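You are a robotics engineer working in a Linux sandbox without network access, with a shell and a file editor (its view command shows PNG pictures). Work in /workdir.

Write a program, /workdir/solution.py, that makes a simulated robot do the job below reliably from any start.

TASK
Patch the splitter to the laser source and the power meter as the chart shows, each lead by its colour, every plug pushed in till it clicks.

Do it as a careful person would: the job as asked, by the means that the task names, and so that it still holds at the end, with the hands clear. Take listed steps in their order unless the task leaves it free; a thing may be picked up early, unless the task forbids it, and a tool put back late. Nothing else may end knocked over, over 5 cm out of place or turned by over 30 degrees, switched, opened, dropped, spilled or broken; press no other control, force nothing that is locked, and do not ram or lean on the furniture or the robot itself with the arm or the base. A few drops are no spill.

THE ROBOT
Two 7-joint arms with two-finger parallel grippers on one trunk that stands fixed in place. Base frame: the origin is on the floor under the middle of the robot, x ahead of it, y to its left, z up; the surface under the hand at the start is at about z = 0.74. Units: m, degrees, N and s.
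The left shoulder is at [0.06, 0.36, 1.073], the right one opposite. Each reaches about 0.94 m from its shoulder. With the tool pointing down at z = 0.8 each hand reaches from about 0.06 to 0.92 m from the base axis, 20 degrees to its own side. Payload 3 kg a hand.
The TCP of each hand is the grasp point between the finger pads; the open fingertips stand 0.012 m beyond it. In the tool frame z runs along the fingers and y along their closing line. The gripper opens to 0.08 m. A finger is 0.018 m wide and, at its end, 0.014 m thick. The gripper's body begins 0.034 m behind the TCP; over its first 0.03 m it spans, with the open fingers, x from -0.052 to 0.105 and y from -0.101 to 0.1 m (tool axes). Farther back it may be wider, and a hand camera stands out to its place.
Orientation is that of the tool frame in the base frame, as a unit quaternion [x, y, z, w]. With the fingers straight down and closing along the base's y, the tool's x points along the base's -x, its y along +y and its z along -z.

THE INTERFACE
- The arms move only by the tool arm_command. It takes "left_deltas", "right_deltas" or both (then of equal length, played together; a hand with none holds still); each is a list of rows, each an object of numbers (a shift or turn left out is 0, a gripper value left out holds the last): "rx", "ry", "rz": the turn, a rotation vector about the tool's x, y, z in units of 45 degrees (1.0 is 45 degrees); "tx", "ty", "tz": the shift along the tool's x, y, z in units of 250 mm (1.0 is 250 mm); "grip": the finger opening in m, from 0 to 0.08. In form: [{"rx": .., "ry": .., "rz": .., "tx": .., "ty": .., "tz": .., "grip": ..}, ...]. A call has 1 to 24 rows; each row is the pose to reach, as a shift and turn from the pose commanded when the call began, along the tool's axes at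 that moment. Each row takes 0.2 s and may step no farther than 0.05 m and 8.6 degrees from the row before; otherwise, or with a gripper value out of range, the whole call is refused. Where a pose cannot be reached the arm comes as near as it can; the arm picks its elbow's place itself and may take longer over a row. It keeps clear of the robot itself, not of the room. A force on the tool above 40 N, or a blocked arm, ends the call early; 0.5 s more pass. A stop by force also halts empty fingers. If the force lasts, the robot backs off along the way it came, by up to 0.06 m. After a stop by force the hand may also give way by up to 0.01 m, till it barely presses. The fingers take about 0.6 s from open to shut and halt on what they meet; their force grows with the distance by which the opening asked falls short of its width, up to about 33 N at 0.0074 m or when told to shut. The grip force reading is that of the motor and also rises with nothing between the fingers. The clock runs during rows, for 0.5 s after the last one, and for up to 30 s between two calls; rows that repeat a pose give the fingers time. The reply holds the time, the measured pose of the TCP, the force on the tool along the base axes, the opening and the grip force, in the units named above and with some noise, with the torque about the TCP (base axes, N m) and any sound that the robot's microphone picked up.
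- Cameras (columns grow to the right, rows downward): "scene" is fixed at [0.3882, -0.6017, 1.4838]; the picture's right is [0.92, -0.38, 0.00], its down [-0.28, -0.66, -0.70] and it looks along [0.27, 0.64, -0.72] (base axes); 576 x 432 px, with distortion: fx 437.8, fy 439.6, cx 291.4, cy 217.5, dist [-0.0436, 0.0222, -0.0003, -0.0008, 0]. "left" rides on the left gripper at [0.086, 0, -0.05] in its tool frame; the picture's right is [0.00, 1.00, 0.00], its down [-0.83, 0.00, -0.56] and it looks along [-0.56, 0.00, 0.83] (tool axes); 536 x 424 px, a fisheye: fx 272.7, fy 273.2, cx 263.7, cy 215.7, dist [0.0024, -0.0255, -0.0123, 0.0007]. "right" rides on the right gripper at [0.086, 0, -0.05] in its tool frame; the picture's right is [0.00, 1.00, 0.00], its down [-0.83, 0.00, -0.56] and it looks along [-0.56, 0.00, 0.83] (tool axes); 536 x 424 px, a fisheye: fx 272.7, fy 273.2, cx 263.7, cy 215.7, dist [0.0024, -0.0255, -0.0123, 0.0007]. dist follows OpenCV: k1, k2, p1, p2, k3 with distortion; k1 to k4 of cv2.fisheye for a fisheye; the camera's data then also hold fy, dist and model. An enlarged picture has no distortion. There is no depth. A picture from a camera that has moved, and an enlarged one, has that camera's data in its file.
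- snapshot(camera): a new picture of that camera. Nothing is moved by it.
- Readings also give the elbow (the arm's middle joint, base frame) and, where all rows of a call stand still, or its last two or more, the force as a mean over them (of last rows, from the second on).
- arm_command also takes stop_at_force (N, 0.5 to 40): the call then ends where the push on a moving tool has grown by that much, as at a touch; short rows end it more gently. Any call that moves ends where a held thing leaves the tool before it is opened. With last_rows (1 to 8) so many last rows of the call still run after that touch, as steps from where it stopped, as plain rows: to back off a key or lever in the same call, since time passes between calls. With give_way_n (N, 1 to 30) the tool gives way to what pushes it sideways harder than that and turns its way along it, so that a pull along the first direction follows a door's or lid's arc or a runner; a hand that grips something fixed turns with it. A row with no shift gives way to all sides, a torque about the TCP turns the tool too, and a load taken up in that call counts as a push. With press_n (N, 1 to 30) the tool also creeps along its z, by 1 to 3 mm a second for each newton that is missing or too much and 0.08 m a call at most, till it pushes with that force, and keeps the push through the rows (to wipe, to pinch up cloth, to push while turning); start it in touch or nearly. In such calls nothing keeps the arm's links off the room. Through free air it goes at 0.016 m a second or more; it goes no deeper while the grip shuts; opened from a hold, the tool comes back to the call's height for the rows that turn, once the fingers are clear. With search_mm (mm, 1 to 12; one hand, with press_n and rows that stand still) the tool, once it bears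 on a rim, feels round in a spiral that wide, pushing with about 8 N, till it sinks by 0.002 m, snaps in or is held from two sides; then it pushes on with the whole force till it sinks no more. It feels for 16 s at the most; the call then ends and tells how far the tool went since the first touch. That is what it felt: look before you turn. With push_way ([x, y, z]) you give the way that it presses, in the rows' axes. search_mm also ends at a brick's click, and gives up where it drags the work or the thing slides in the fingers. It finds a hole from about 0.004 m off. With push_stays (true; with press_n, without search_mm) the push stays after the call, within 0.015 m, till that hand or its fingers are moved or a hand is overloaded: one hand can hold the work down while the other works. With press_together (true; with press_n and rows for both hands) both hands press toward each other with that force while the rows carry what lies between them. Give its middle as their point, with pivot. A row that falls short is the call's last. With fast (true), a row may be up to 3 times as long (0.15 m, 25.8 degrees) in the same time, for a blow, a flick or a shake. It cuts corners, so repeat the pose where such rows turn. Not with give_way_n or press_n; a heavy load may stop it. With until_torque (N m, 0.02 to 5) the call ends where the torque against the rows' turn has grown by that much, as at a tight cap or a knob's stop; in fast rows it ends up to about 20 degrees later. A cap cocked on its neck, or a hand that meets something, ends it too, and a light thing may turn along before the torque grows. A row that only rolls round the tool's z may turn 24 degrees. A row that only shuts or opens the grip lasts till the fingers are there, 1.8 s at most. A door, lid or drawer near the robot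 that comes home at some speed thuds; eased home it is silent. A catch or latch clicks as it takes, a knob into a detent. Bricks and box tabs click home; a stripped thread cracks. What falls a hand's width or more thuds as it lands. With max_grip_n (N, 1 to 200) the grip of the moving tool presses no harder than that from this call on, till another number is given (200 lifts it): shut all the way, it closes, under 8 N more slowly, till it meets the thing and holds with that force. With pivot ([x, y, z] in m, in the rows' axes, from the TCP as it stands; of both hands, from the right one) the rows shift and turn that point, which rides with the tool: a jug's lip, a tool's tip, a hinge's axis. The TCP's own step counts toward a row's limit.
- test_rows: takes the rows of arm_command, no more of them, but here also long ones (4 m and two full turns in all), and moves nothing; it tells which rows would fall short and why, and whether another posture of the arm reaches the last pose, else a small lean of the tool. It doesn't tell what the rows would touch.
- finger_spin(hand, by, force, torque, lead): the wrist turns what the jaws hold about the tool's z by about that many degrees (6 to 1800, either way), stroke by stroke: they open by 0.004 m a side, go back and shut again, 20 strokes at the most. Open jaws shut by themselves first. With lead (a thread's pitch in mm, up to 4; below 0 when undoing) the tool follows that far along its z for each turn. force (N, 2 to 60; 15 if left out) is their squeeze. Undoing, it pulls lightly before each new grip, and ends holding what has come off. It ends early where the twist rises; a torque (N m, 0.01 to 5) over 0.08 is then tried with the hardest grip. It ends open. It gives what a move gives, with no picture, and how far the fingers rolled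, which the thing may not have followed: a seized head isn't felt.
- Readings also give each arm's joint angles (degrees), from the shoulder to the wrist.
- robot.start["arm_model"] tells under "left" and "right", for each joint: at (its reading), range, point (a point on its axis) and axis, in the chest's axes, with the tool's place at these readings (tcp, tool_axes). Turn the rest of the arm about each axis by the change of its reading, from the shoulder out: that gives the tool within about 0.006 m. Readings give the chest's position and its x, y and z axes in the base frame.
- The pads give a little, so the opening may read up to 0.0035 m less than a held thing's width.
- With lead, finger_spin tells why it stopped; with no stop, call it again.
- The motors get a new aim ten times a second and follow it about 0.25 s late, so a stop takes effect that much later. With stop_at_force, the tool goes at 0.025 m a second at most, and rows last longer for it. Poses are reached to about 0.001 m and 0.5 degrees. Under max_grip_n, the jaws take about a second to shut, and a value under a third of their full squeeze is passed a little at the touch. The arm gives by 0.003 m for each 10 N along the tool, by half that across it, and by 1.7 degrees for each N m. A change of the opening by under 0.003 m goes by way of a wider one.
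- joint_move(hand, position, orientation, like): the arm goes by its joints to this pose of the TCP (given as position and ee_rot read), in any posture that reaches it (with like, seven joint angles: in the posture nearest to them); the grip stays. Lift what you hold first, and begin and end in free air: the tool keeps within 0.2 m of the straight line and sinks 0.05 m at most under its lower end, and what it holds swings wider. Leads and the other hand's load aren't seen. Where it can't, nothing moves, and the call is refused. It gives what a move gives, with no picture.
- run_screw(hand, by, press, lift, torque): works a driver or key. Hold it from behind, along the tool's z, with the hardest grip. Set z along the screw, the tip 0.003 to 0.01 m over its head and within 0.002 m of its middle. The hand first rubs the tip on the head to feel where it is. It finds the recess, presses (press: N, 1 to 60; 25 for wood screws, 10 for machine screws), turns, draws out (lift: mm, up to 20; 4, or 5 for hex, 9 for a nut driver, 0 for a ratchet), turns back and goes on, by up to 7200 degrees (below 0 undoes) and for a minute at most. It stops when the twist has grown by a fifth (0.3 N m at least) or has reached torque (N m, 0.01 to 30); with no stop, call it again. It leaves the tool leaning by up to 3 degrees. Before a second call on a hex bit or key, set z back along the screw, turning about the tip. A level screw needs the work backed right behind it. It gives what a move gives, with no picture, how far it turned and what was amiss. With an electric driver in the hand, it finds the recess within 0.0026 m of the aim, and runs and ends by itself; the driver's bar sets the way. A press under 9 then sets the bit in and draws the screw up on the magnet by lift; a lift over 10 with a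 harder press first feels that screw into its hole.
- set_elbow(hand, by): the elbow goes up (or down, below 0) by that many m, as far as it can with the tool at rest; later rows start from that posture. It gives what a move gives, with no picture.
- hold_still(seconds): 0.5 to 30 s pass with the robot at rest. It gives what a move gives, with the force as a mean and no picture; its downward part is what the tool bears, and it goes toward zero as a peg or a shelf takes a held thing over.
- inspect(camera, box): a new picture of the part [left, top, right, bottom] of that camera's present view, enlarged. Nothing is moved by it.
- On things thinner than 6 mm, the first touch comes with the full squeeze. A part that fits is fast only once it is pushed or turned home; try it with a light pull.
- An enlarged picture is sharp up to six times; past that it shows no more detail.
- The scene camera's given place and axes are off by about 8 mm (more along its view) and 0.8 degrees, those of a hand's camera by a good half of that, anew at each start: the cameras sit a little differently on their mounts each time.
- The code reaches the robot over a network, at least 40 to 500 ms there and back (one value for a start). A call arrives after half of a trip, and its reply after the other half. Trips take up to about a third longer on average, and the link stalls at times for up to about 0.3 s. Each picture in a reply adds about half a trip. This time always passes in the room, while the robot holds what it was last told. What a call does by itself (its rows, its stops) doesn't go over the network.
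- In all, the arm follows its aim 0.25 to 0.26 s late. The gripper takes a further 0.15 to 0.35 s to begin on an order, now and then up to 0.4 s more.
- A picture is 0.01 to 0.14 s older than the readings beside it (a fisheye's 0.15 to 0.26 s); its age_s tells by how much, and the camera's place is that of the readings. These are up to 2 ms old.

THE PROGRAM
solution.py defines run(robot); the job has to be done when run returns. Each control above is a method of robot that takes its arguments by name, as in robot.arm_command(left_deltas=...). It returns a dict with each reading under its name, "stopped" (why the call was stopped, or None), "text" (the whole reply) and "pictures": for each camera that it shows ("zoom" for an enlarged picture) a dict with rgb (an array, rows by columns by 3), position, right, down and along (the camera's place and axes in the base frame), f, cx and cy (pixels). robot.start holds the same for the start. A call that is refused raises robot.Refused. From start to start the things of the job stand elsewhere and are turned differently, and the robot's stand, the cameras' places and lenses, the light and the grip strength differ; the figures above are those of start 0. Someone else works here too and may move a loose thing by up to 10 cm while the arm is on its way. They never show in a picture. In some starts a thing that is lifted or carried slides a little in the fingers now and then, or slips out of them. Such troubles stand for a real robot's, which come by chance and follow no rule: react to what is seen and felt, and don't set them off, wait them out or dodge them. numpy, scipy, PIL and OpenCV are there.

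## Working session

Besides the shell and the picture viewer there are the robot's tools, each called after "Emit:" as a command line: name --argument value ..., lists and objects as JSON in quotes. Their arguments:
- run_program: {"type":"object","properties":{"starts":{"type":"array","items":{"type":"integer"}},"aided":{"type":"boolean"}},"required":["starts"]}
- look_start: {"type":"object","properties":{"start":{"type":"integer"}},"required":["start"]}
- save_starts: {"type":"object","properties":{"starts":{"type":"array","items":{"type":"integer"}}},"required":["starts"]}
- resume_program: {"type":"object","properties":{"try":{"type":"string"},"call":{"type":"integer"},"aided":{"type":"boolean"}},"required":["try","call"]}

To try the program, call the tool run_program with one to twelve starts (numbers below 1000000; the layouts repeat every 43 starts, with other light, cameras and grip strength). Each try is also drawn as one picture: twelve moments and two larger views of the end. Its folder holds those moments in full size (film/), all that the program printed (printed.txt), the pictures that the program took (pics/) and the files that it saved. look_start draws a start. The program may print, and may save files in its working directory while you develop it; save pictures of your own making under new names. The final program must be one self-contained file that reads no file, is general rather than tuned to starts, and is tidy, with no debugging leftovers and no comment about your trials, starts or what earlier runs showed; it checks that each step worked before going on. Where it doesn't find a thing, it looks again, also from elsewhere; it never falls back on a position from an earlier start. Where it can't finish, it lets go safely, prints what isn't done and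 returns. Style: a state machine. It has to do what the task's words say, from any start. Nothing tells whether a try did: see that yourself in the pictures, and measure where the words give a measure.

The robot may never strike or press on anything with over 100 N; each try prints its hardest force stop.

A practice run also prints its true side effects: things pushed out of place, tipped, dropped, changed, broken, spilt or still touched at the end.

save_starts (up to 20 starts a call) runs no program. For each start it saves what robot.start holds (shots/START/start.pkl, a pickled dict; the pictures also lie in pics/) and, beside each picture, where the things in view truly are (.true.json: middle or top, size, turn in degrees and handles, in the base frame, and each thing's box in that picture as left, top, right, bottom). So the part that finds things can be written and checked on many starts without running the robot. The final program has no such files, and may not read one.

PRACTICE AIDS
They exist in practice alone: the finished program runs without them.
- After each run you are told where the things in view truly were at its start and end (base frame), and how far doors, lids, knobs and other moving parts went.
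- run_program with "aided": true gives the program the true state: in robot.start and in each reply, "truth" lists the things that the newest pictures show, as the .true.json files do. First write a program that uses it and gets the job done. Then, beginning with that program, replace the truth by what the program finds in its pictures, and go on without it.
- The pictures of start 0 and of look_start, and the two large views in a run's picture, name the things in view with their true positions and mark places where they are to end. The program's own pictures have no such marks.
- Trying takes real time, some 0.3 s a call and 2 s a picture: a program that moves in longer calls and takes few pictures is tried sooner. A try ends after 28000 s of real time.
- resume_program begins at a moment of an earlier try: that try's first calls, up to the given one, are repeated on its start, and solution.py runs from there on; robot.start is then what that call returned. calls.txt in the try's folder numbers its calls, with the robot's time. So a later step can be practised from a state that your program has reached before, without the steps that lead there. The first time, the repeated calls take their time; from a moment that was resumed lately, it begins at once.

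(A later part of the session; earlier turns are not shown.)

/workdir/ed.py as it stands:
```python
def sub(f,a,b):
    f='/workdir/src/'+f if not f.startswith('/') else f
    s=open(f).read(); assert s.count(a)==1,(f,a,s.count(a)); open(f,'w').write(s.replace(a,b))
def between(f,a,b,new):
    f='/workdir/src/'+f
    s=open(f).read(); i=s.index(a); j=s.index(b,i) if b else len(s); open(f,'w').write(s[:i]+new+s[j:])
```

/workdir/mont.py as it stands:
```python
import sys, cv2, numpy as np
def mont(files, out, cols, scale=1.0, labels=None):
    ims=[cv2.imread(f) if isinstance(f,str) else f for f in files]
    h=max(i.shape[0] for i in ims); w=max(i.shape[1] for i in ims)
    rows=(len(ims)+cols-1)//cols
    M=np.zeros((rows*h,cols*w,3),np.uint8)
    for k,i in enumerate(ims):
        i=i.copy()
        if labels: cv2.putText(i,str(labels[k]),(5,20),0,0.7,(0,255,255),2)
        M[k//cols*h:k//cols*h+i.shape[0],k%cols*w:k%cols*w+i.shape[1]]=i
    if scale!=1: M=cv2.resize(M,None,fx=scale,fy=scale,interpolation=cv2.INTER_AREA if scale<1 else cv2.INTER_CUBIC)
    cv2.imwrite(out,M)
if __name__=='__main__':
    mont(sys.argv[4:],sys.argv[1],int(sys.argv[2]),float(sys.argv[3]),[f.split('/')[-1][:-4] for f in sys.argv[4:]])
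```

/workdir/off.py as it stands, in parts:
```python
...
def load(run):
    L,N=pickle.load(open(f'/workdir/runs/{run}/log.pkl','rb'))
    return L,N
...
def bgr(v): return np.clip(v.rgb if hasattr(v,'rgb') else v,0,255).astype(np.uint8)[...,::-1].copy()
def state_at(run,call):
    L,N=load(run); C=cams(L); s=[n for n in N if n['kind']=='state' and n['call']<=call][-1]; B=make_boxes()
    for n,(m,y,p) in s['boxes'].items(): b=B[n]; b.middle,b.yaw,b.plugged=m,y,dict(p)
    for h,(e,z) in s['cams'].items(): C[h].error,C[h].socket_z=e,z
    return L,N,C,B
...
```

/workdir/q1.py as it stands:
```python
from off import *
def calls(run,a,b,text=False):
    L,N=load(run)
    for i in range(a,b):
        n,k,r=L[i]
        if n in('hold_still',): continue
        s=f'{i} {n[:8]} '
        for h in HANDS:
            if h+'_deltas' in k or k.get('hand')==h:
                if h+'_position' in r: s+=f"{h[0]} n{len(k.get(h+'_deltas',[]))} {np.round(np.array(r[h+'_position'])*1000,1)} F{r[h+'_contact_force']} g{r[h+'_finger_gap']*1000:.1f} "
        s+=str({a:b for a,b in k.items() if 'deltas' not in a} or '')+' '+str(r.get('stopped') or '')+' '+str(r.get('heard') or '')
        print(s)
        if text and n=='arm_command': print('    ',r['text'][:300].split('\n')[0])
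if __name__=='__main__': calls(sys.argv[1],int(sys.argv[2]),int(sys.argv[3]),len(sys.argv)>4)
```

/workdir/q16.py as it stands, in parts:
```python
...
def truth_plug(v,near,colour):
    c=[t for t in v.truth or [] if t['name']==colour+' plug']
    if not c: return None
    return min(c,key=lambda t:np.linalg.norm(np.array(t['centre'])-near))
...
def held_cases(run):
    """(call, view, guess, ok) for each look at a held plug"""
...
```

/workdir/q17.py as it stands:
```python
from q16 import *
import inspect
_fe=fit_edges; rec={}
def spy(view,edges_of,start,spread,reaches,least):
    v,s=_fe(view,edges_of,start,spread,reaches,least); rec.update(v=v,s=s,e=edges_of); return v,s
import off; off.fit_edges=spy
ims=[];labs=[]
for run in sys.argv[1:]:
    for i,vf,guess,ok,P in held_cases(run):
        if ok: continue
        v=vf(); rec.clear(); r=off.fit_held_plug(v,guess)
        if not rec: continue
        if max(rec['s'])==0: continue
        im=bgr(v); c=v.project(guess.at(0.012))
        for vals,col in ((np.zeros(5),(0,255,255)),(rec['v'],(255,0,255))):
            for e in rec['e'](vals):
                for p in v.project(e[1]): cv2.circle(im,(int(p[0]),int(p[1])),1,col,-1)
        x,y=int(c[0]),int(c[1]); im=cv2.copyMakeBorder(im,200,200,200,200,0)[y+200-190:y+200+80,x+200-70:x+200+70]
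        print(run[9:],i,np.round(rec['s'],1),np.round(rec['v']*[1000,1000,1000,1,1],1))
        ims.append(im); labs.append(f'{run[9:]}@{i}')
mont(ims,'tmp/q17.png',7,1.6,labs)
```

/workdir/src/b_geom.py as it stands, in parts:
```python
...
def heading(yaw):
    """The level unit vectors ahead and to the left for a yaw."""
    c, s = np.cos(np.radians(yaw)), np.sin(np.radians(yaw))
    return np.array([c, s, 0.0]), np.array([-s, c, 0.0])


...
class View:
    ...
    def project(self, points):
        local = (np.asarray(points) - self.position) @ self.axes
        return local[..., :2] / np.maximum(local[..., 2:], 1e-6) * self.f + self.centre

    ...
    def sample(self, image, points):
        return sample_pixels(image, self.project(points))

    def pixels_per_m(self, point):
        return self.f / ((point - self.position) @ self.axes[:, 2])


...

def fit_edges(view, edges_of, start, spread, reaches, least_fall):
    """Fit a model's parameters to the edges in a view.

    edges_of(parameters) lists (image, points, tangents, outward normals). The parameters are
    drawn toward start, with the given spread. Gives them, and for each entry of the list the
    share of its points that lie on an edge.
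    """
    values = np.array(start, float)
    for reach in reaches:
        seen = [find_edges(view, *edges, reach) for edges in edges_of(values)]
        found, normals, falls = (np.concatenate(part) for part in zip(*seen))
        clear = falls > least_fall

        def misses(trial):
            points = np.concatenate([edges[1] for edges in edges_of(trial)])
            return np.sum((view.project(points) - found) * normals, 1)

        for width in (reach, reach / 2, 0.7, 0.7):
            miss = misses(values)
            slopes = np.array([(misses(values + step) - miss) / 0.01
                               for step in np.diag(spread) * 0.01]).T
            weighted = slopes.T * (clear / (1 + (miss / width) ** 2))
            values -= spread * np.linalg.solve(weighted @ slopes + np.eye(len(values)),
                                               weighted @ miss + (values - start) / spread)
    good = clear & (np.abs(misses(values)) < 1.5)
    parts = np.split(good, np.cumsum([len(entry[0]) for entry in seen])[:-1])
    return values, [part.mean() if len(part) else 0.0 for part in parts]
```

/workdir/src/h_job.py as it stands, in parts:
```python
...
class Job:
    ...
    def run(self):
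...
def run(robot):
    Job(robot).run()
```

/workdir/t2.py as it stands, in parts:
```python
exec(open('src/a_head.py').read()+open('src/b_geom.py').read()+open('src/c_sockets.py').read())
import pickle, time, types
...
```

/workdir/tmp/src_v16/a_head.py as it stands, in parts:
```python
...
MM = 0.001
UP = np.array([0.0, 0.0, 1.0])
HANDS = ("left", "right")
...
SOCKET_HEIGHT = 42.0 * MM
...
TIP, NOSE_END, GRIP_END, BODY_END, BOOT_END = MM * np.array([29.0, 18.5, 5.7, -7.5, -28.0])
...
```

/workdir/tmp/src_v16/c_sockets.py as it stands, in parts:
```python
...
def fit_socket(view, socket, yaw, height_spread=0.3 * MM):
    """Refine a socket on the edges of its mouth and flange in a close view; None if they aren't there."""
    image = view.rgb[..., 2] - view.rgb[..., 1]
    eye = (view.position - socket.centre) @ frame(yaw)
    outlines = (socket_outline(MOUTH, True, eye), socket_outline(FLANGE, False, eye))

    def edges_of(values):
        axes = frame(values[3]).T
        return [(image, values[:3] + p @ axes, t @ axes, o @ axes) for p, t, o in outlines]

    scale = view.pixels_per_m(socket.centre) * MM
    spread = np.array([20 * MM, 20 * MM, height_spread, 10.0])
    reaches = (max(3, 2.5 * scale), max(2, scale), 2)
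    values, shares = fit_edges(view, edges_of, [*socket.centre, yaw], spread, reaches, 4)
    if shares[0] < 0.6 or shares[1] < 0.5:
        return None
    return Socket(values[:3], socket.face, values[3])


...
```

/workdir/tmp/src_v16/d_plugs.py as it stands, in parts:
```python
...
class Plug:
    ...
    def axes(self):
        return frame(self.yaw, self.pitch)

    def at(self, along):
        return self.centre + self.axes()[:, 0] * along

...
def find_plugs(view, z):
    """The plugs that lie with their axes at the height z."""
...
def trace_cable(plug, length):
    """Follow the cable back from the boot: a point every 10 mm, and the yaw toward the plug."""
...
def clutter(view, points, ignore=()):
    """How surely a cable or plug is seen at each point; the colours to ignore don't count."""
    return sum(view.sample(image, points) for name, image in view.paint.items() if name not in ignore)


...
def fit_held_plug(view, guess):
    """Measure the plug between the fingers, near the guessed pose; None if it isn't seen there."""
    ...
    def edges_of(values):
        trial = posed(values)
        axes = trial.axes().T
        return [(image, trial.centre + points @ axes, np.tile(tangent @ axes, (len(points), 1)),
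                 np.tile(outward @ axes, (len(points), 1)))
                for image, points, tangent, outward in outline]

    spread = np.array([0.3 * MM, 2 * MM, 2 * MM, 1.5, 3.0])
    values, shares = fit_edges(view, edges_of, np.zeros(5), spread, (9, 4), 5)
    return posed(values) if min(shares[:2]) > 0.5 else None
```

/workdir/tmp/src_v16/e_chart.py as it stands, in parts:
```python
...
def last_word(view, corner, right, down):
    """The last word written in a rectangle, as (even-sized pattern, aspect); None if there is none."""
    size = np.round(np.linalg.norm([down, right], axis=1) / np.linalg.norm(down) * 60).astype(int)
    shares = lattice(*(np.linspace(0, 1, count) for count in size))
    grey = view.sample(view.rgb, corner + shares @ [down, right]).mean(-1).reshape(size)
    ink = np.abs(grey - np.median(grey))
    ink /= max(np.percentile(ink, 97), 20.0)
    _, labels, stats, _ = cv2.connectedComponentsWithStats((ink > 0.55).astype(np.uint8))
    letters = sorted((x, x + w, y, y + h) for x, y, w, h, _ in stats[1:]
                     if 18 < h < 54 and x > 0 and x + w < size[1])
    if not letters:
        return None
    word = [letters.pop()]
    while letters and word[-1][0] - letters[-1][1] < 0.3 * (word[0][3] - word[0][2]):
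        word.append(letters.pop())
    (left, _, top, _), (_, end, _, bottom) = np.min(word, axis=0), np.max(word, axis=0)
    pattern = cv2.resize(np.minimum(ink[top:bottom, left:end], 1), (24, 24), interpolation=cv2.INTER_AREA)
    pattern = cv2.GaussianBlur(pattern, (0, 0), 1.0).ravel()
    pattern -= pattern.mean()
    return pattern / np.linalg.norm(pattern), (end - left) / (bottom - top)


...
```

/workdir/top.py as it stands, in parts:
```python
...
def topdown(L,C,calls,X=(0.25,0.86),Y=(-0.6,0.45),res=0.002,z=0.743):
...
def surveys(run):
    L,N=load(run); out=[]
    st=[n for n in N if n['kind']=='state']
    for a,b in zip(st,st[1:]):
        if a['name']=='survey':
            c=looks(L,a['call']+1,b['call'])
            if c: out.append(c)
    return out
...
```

View /workdir/tmp/top.png

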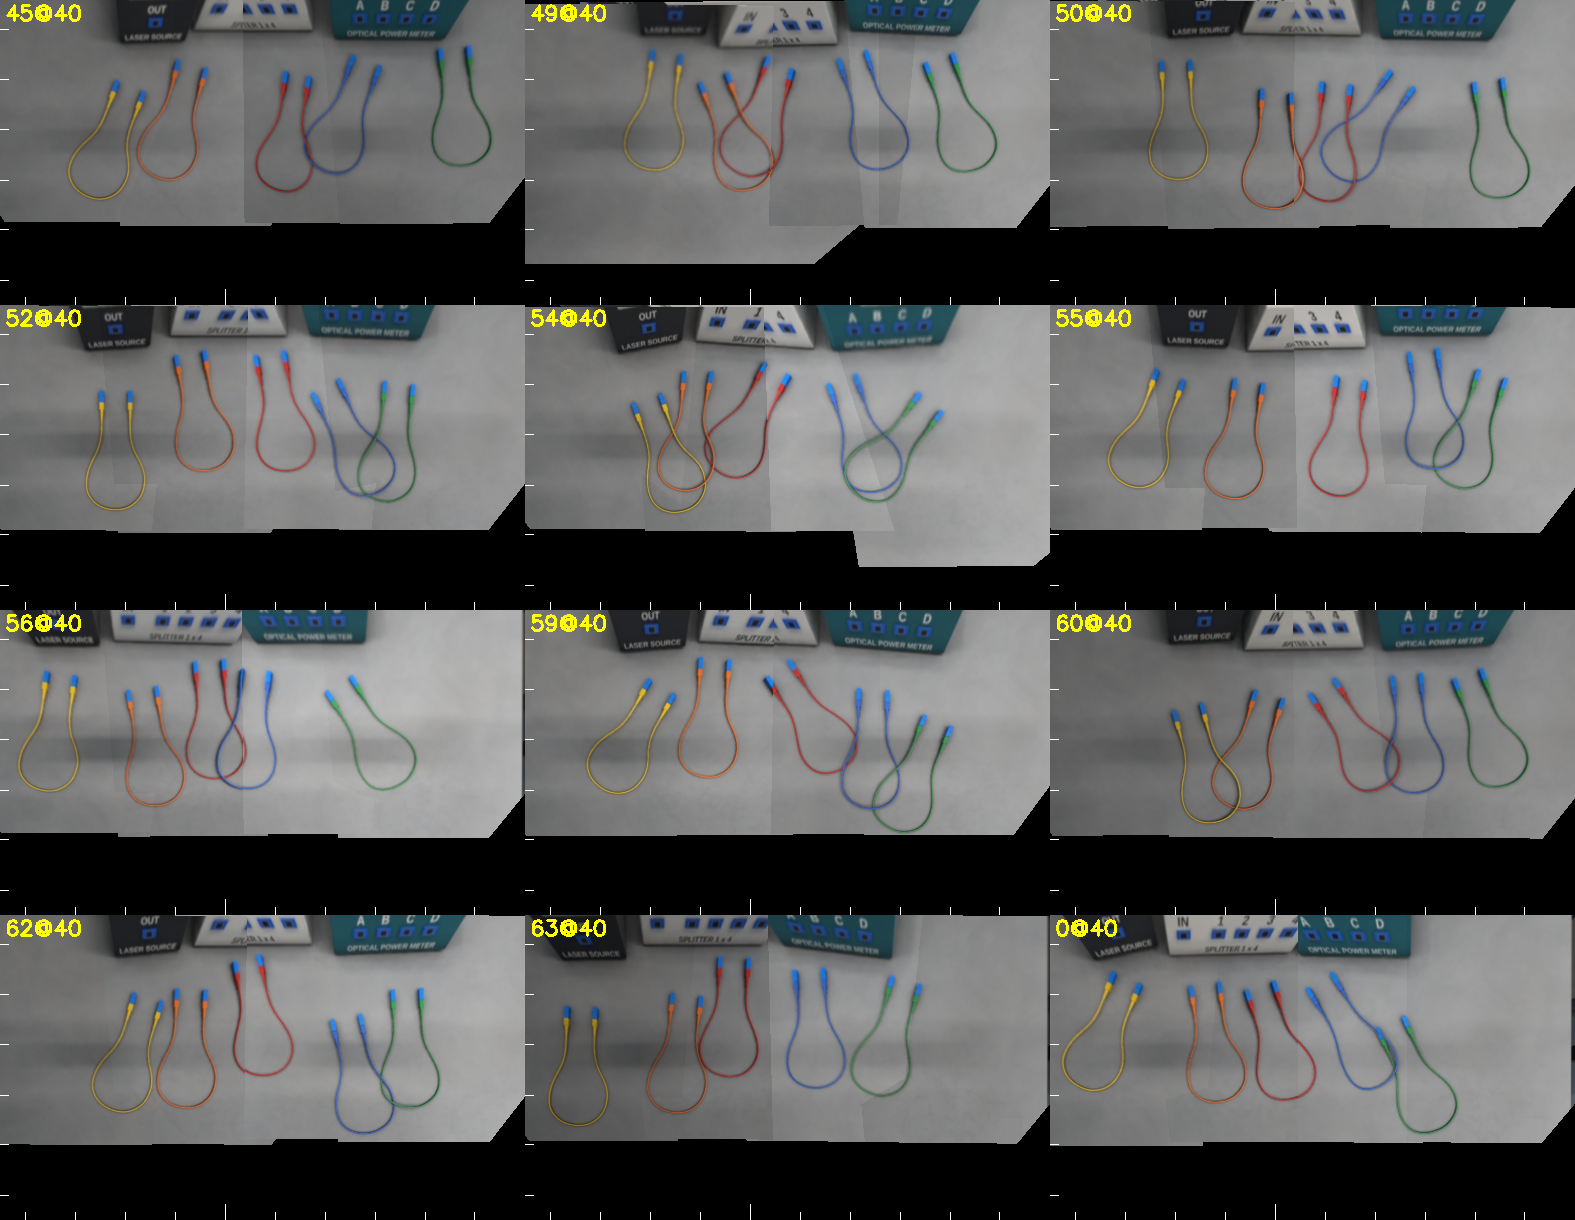

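```bash
cd /workdir && cat q19.py; python3 - <<'E'
from ed import *
sub('e_chart.py',"if 18 < h < 54 and x > 0","if 18 < h < 54 and w > 4 and x > 0")
sub('b_geom.py',"def fit_edges(view, edges_of, start, spread, reaches, least_fall):","def fit_edges(view, edges_of, start, spread, reaches, least_fall, tolerance):")
sub('b_geom.py',"share of its points that lie on an edge.","share of its points that lie within the tolerance (in pixels) of an edge.")
sub('b_geom.py',"np.abs(misses(values)) < 1.5)","np.abs(misses(values)) < tolerance)")
sub('c_sockets.py',"spread, reaches, 4)","spread, reaches, 4, 1.5)")
sub('d_plugs.py',"spread, (9, 4), 5)","spread, (9, 4), 5, 4)")
E
python3 q19.py $(ls runs | grep -E '^01[67]') 2>&1 | cut -c1-200
python3 - <<'E'
from off import *
L,N=load('017_start45'); m=L[0][2]['arm_model']
for h in HANDS:
    print(h, m[h].keys() if hasattr(m[h],'keys') else type(m[h]))
    print(str(m[h])[:1500])
E
```

```text
from off import *
import off
def chart_case(run,k=0,verbose=False):
    L,N=load(run); S=[n for n in N if n['kind']=='state']
    j=[i for i,n in enumerate(S) if n['name']=='read_chart'][k]; a,b=S[j],S[j+1]
    L,N,C,B=state_at(run,b['call']); 
    for n,(m,y,p) in b['boxes'].items(): B[n].middle,B[n].yaw=m,y
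    cal=looks(L,S[j-1]['call']+1,a['call'])[-2:]; rc=looks(L,a['call']+1,b['call'])
    labels={}
    for i,name in zip(cal+rc[:1],('splitter','meter','source')):
        v=view(L,C,i); labels.update({l:off.socket_label(v,B[name],l) for l in B[name].offsets})
    v=view(L,C,rc[1]); rows=off.chart_rows(v)
    words=[w for p in rows.values() for w in p]
    if not all(labels.values()): return run,'labels',[l for l in labels if not labels[l]]
    lk=np.array([[w[0]@l[0]-0.4*abs(np.log(w[1]/l[1])) for l in labels.values()] for w in words])
    r,c=linear_sum_assignment(-lk)
    return run,list(rows),[list(labels)[i] for i in c],round(lk[r,c].min(),2)
if __name__=='__main__':
    for k in range(4): print(chart_case('017_start57',k))
    for run in sys.argv[1:]: print(chart_case(run)[::3])
('017_start57', ['red', 'orange', 'yellow', 'green', 'blue'], ['4', 'D', '2', 'B', 'OUT', 'IN', '3', 'C', '1', 'A'], np.float64(0.94))
('017_start57', ['red', 'orange', 'yellow', 'green', 'blue'], ['4', 'D', '2', 'B', 'OUT', 'IN', '3', 'C', '1', 'A'], np.float64(0.95))
('017_start57', ['red', 'orange', 'yellow', 'green', 'blue'], ['4', 'D', '2', 'B', 'OUT', 'IN', '3', 'C', '1', 'A'], np.float64(0.91))
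('017_start57', ['red', 'orange', 'yellow', 'green', 'blue'], ['4', 'D', '2', 'B', 'OUT', 'IN', '3', 'C', '1', 'A'], np.float64(0.95))
('016_start0', np.float64(0.94))
('016_start18', np.float64(0.93))
('016_start25', np.float64(0.92))
('017_start45', np.float64(0.89))
('017_start49', np.float64(0.96))
('017_start50', np.float64(0.85))
('017_start52', np.float64(0.88))
('017_start54', np.float64(0.92))
('017_start55', np.float64(0.95))
('017_start56', np.float64(0.87))
('017_start57', np.float64(0.94))
('017_start59', np.float64(0.92))
('017_start60', np.float64(0.89))
('017_start62', np.float64(0.93))
('017_start63', np.float64(0.91))
left dict_keys(['at', 'range', 'point', 'axis', 'slides', 'tcp', 'tool_axes'])
{'at': [16.83, -0.34, 12.33, 119.64, 0.05, 60.68, 29.18], 'range': [[-164.0, 164.0], [-99.0, 99.0], [-164.0, 164.0], [6.0, 174.0], [-164.0, 164.0], [-33.0, 179.0], [-209.0, 119.0]], 'point': [[0.06, 0.36, 0.0], [0.06, 0.36, 0.0], [0.0582, 0.3605, 0.316], [0.1303, 0.3203, 0.3165], [0.458, 0.1376, 0.2004], [0.458, 0.1376, 0.2004], [0.5349, 0.0948, 0.0934]], 'axis': [[0.0, 0.0, -1.0], [0.2895, 0.9572, 0.0], [0.0056, -0.0017, -1.0], [0.4872, 0.8733, 0.0012], [-0.7618, 0.4243, 0.4896], [0.4868, 0.8735, 0.0004], [-0.0003, -0.0003, 1.0]], 'slides': [False, False, False, False, False, False, False], 'tcp': [0.5349, 0.0949, -0.0066], 'tool_axes': [[-1.0, -0.0008, -0.0003], [-0.0008, 1.0, 0.0003], [0.0003, 0.0003, -1.0]]}
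right dict_keys(['at', 'range', 'point', 'axis', 'slides', 'tcp', 'tool_axes'])
{'at': [4.36, -0.85, -0.11, 112.22, 0.0, 68.62, 4.23], 'range': [[-164.0, 164.0], [-99.0, 99.0], [-164.0, 164.0], [6.0, 174.0], [-164.0, 164.0], [-33.0, 179.0], [-209.0, 119.0]], 'point': [[0.06, -0.36, 0.0], [0.06, -0.36, 0.0], [0.0554, -0.3604, 0.316], [0.1376, -0.3542, 0.3172], [0.5242, -0.3255, 0.2541], [0.5242, -0.3255, 0.2541], [0.612, -0.319, 0.1471]], 'axis': [[0.0, 0.0, 1.0], [-0.076, 0.9971, 0.0], [-0.0147, -0.0011, 0.9999], [-0.0741, 0.9973, 0.0], [0.9287, 0.069, -0.3645], [-0.0741, 0.9973, 0.0], [0.0001, 0.0, -1.0]], 'slides': [False, False, False, False, False, False, False], 'tcp': [0.612, -0.319, 0.0471], 'tool_axes': [[-1.0, -0.0004, -0.0001], [-0.0004, 1.0, 0.0], [0.0001, 0.0, -1.0]]}
```

```bash
cd /workdir && cat > q21.py <<'E'
from q16 import *
import off
from multiprocessing import Pool
def one(run):
    out=[]
    for i,vf,guess,ok,P in held_cases(run):
        if ok: continue
        v=vf(); r=off.fit_held_plug(v,guess); t=truth_plug(v,guess.centre,guess.colour)
        d=np.round((np.array(t['centre'])-r.centre)@r.axes()*1000,1) if (t and r) else None
        dg=np.round((np.array(t['centre'])-guess.centre)@guess.axes()*1000,1) if t else None
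        out.append(f"{run[9:]}@{i} {guess.colour} {'FIT' if r else 'none'} err {d} guess-err {dg} tilt {t and t['tilt']}")
    return out
if __name__=='__main__':
    with Pool(4) as p:
        for o in p.map(one,sys.argv[1:]):
            for s in o: print(s)
E
nproc; python3 q21.py $(ls runs | grep -E '^017')
```

```text
2
45@426 yellow none err None guess-err [ 1.2 -0.6 -1.6] tilt 91
49@302 red FIT err [ 1.3  0.3 -1.9] guess-err [ 1.4  0.1 -2.9] tilt 91
50@427 orange none err None guess-err [ 1.  -0.9 -3.3] tilt 94
52@315 yellow FIT err [ 2.4  1.3 -2.4] guess-err [ 2.4  0.2 -1.6] tilt 91
52@579 green none err None guess-err [ 0.9  0.3 -4.4] tilt 50
54@569 yellow FIT err [ 4.  -1.5 -2.4] guess-err [ 4.  -1.2 -2.3] tilt 91
54@600 yellow FIT err [ 2.1 -1.  -1.8] guess-err [ 2.1  0.3 -0.3] tilt 88
56@377 orange FIT err [-0.2  0.4 -1.8] guess-err [-0.5 -0.4 -0.6] tilt 90
56@576 green FIT err [-0.6 -0.  -3.4] guess-err [-0.5 -0.3 -3.2] tilt 92
56@651 orange FIT err [-0.1 -0.6 -1.4] guess-err [-0.3 -0.4  0.1] tilt 89
56@839 orange FIT err [-1.  -0.3 -2.1] guess-err [-1.  -1.2  0.2] tilt 89
59@183 red FIT err [ 2.   0.4 -1.2] guess-err [ 1.9  0.7 -1. ] tilt 91
60@531 blue FIT err [-0.5 -0.4 -3.7] guess-err [-1.  -0.2 -1.5] tilt 91
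60@637 blue none err None guess-err [ 0.9  0.2 -1.5] tilt 90
60@669 blue FIT err [-1.4 -1.7 -1.3] guess-err [-1.5 -0.5  3.4] tilt 79
62@204 orange FIT err [ 0.2  0.5 -2.4] guess-err [ 0.2  0.5 -3. ] tilt 91
62@739 blue FIT err [2.8 2.2 6.4] guess-err [1.8 0.2 5.3] tilt 80
62@849 blue FIT err [ 0.9  0.5 -2.7] guess-err [ 0.6  1.2 -2.8] tilt 90
62@882 blue none err None guess-err [-0.6 -0.2  5.9] tilt 74
63@649 red none err None guess-err [ 2.5  0.1 -4.3] tilt 67
```

```bash
cd /workdir && sed -i 's/def spy(view,edges_of,start,spread,reaches,least):/def spy(view,edges_of,start,spread,reaches,least,tol):/; s/_fe(view,edges_of,start,spread,reaches,least)/_fe(view,edges_of,start,spread,reaches,least,tol)/' q17.py && python3 q17.py 017_start45 017_start50 017_start60 017_start54 017_start59
```

```text
45 426 [1.  0.4 1.  1.  1.  1. ] [-0.1  0.1 -0.   0.2 -0. ]
50 427 [0.4 0.9 0.9 1.  1.  0.9] [ 0.2  0.  -0.2  0.5 -0.6]
60 531 [1.  1.  0.9 0.7 1.  1. ] [-0.2  0.   0.7 -0.3 -1.7]
60 637 [0.2 0.9 0.9 0.7 0.  0.7] [ 0.1  0.5 -1.   1.9  0.9]
60 669 [0.9 0.7 1.  0.7 1.  0.4] [ 0.   0.1 -0.3  0.9  0.5]
54 569 [1.  1.  1.  0.9 1.  1. ] [ 0.   0.1 -0.1  0.   0.9]
54 600 [1.  0.6 1.  0.7 0.9 0.6] [ 0.1  0.  -0.4 -0.1  1.2]
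59 183 [1.  1.  1.  0.9 0.7 0.4] [-0.1  0.  -0.3 -0.   0.5]
```

View /workdir/tmp/q17.png

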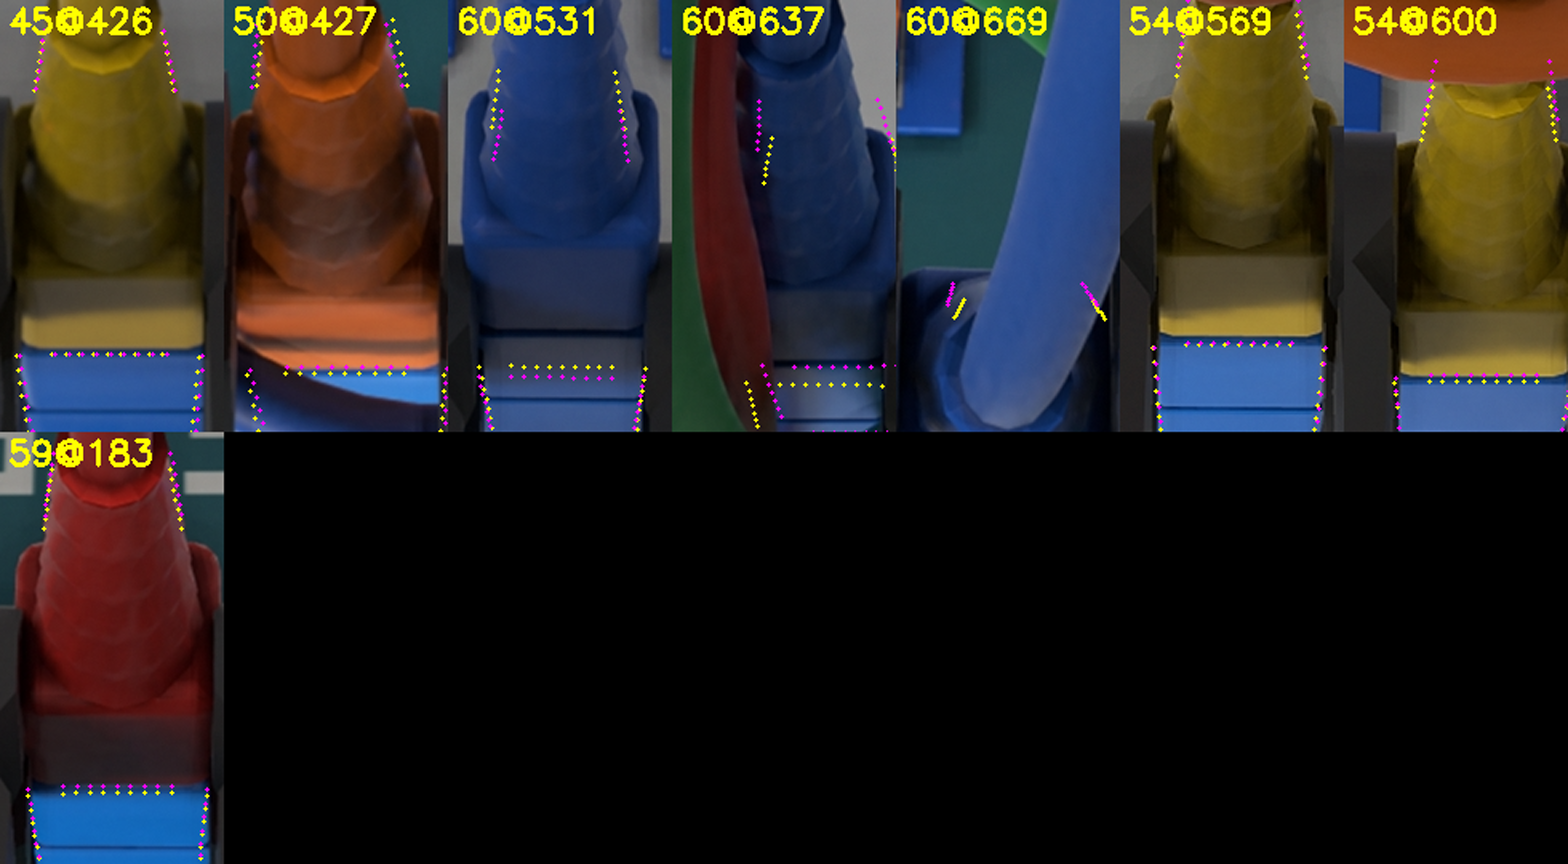

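```bash
cd /workdir && python3 - <<'E'
from ed import *
sub('d_plugs.py',"spread, (9, 4), 5, 4)","spread, (9, 4), 5, 7)")
E
python3 q21.py 017_start45; python3 q1.py 017_start45 33 90 | cut -c1-200
```

```text
45@426 yellow FIT err [ 1.3 -0.6 -1.7] guess-err [ 1.2 -0.6 -1.6] tilt 91
33 inspect {'camera': 'right', 'box': [162, 174, 428, 327]}  
34 arm_comm l n8 [584.8 180.3 990.4] F[0.3, -0.6, 0.1] g18.7 r n8 [ 585.2 -259.2  990.7] F[-0.3, 1.1, 0.2] g18.6   
35 joint_mo r n0 [ 586.  -259.7  990. ] F[0.2, -0.1, 0.1] g18.6 {'hand': 'right', 'position': [0.5858, -0.25980000000000003, 0.990175], 'orientation': [-0.0004999991406276214, 0.9999998437505249, 1.84
37 inspect {'camera': 'left', 'box': [56, 33, 297, 279]}  
38 inspect {'camera': 'left', 'box': [221, 34, 465, 279]}  
39 inspect {'camera': 'right', 'box': [55, 31, 300, 282]}  
40 inspect {'camera': 'right', 'box': [222, 31, 469, 282]}  
41 test_row   
42 test_row   
43 test_row   
44 arm_comm l n8 [548.  420.1 987.7] F[-0.2, 0.8, -0.2] g18.7 r n8 [ 686.2 -167.9  879.2] F[-0.4, -0.6, -0.2] g18.6   
46 inspect {'camera': 'right', 'box': [189, 104, 336, 250]}  
47 test_row   
48 arm_comm r n8 [ 635.6 -155.4  864.9] F[0.2, -0.2, 0.0] g18.6   
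49 arm_comm r n12 [ 669.8 -161.2  768.9] F[0.3, 1.0, 0.3] g18.6 {'stop_at_force': 8}  
50 arm_comm r n8 [ 673.  -161.8  757.4] F[0.0, 0.7, 0.0] g18.6 {'stop_at_force': 3}  
51 arm_comm r n12 [ 675.3 -163.   754.7] F[0.2, -0.4, -0.2] g18.6 {'stop_at_force': 3} stopped in row 9 (right hand): the force on the tool changed by as much as was asked; the commanded pose now lies
52 arm_comm r n2 [ 674.2 -162.4  754.7] F[0.9, 0.3, -0.3] g18.6   
53 arm_comm r n1 [ 674.1 -162.7  755.4] F[-0.4, 0.2, 1.1] g8.1   
54 arm_comm r n2 [ 674.  -162.9  758.4] F[-0.3, 0.3, -0.2] g8.1   
55 arm_comm r n7 [ 674.5 -162.7  845.5] F[-0.5, 0.4, 0.1] g8.1   
57 inspect {'camera': 'right', 'box': [210, 256, 301, 349]}  
58 arm_comm r n13 [ 683.3 -385.9  844.7] F[0.0, 0.3, -0.3] g8.1   
60 inspect {'camera': 'right', 'box': [195, 247, 458, 319]}  
61 arm_comm r n5 [ 726.5 -407.9  829.4] F[-0.5, -0.2, 0.3] g8.1   
63 inspect {'camera': 'right', 'box': [236, 240, 356, 312]}  
64 inspect {'camera': 'right', 'box': [209, 258, 300, 350]}  
65 arm_comm r n6 [ 733.  -383.7  794.1] F[0.9, 0.6, 0.1] g8.1 {'stop_at_force': 6}  
67 inspect {'camera': 'right', 'box': [209, 257, 300, 349]}  
68 arm_comm r n3 [ 738.7 -385.7  793.5] F[0.1, 0.3, -1.0] g8.1   
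70 inspect {'camera': 'right', 'box': [209, 258, 301, 350]}  
71 arm_comm r n13 [ 746.1 -386.3  793.5] F[0.5, 2.6, -0.5] g8.1 {'stop_at_force': 5} stopped in row 9 (right hand): the force on the tool changed by as much as was asked; the commanded pose now lies o
72 arm_comm r n2 [ 757.8 -385.9  794.2] F[-0.3, 1.5, 0.0] g8.1 {'press_n': 11, 'search_mm': 5, 'push_way': [-0.9386845562796983, 0.000700947445875069, 0.344776467402667]} stopped in row 2 (right hand)
73 arm_comm r n1 [ 757.9 -385.9  794.2] F[0.0, 0.2, -0.2] g18.3   
74 arm_comm r n6 [ 729.6 -385.1  875.3] F[0.5, 0.6, -0.7] g18.3   
75 arm_comm r n3 [ 705.5 -387.4  888.6] F[-0.4, -0.1, 0.4] g18.3   
77 inspect {'camera': 'right', 'box': [214, 209, 311, 281]}  
78 arm_comm l n8 [586.7 179.2 988.9] F[0.1, -1.0, -0.3] g18.7 r n8 [ 587.4 -259.7  990.7] F[0.0, -0.2, -0.3] g18.3   
80 inspect {'camera': 'left', 'box': [56, 31, 298, 279]}  
81 inspect {'camera': 'left', 'box': [222, 32, 466, 279]}  
82 inspect {'camera': 'right', 'box': [55, 28, 299, 280]}  
83 inspect {'camera': 'right', 'box': [222, 29, 469, 280]}  
84 test_row   
85 test_row   
86 test_row   
87 arm_comm l n8 [549.2 419.3 989. ] F[0.9, 0.4, 0.3] g18.7 r n8 [ 699.3 -117.4  880.4] F[-0.9, -0.4, 0.2] g18.3   
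89 inspect {'camera': 'right', 'box': [192, 106, 338, 251]}  
```

```bash
cd /workdir && cp -r src tmp/src_v17 && grep -n "view.paint\|\.paint\[" src/*.py | cut -c1-170; cat > q22.py <<'E'
from top import *
ims=[];labs=[]
for run in sys.argv[1:]:
    S=surveys(run); L,N,C,B=state_at(run,S[0][0])
    P=[p for p in [n for n in N if n['kind']=='plugs'][0]['plugs'] if p['score']>0.6]
    y=np.mean([p['centre'][1] for p in P])
    ims.append(topdown(L,C,S[0],X=(0.42,0.66),Y=(y-0.38,y+0.38),res=0.0005)); labs.append(run[9:])
mont(ims,'tmp/top.png',1,1.0,labs)
E
python3 q22.py 017_start49 017_start54 017_start59
```

```text
src/c_sockets.py:136:                shares += [share(view.paint[self.plugged[label]], offset, [-17, -23], [0], [3])] * 2
src/d_plugs.py:40:        return view.sample(view.paint[name], centres[:, None, None] + spots).mean(-1)
src/d_plugs.py:61:    count, labels, stats, _ = cv2.connectedComponentsWithStats((view.paint["front"] > 0.6).astype(np.uint8))
src/d_plugs.py:112:        shares = plug.view.sample(plug.view.paint[plug.colour], runs).mean(1)
src/d_plugs.py:123:    return sum(view.sample(image, points) for name, image in view.paint.items() if name not in ignore)
src/d_plugs.py:137:    grip = share(view.paint["front"], [-4, -7, -10], [-2, 2], top)
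src/d_plugs.py:138:    body = share(view.paint[colour], [-15.5, -19, -23], [-2, 2], top)
src/d_plugs.py:151:    glow = rgb[..., 1] * np.minimum(view.paint["front"] + view.paint["blue"], 1.0)
src/d_plugs.py:163:    top, own = [PLUG_TOP / MM], view.paint[plug.colour]
src/e_chart.py:39:        count, labels = cv2.connectedComponents((view.paint[colour] > 0.5).astype(np.uint8))
src/g_grips.py:97:    own = plug.view.sample(plug.view.paint[plug.colour], points) * (stations > GRIP_END + 3 * MM)
```

View /workdir/tmp/top.png

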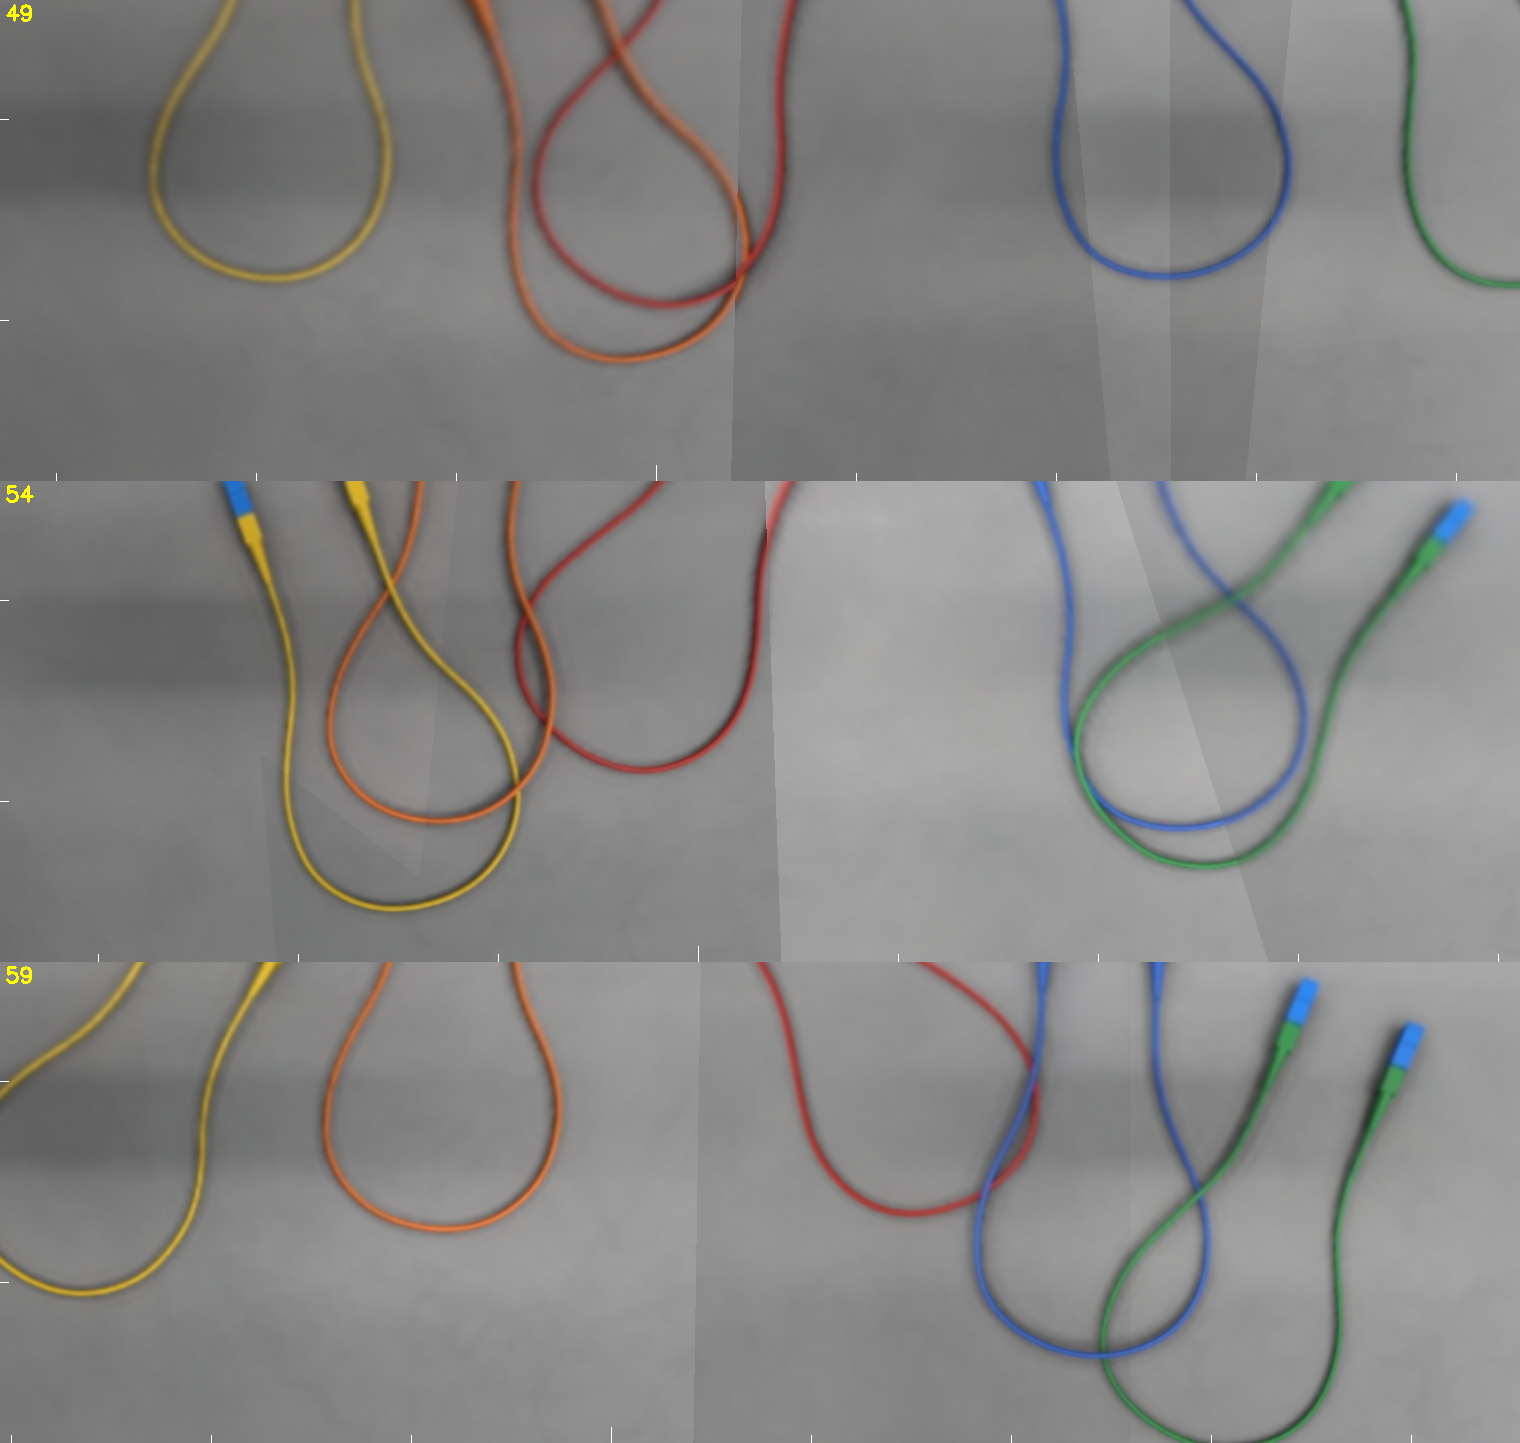

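```bash
cd /workdir && python3 - <<'E'
from ed import *
between('d_plugs.py','def trace_cable','def clutter','''def trace_cable(plug, length):
    """Follow the cable back from the boot, also under others: a point every 10 mm, and the yaw toward the plug."""
    view, bends, steps = plug.view, np.linspace(-30, 30, 15), np.arange(2, 11, 2)[:, None] * MM
    own = cv2.GaussianBlur(view.paint[plug.colour], (0, 0), view.pixels_per_m(plug.centre) * MM)
    paths = [(0.0, [(plug.at(BOOT_END) - UP * 4 * MM, plug.yaw, 1.0)])]
    for _ in range(round(length / (10 * MM))):
        longer = []
        for score, path in paths:
            point, yaw, _ = path[-1]
            runs = point - np.array([heading(yaw + bend)[0] for bend in bends])[:, None] * steps
            shares = view.sample(own, runs).mean(1)
            gains = shares + 0.25 * np.minimum(clutter(view, runs, (plug.colour,)), 1).mean(1) - (bends / 70) ** 2
            longer += [(score + gain, path + [(run[-1], yaw + bend, share)])
                       for gain, run, bend, share in zip(gains, runs, bends, shares)]
        paths = sorted(longer, key=lambda entry: -entry[0])[:25]
    path = paths[0][1]
    while path[-1][2] < 0.35:
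        path.pop()
    return [(point, yaw) for point, yaw, _ in path[1:]]


''')
E
cat > q23.py <<'E'
from top import *
ims=[];labs=[]
for run in sys.argv[1:]:
    S=surveys(run); L,N,C,B=state_at(run,S[0][0])
    for i in S[0]:
        v=view(L,C,i); im=bgr(v); t=time.time()
        for p in find_plugs(v,v.camera.socket_z-SOCKET_HEIGHT+0.006):
            if p.score<0.6 or p.centre[0]>0.76: continue
            for q,y in trace_cable(p,0.27):
                c=v.project(q); cv2.circle(im,(int(c[0]),int(c[1])),1,(255,255,255),-1)
        ims.append(im); labs.append(f'{run[9:]} {time.time()-t:.1f}')
mont(ims,'tmp/top.png',4,1.0,labs)
E
python3 q23.py 017_start49 017_start54 017_start59
```

```text
(no output)
```

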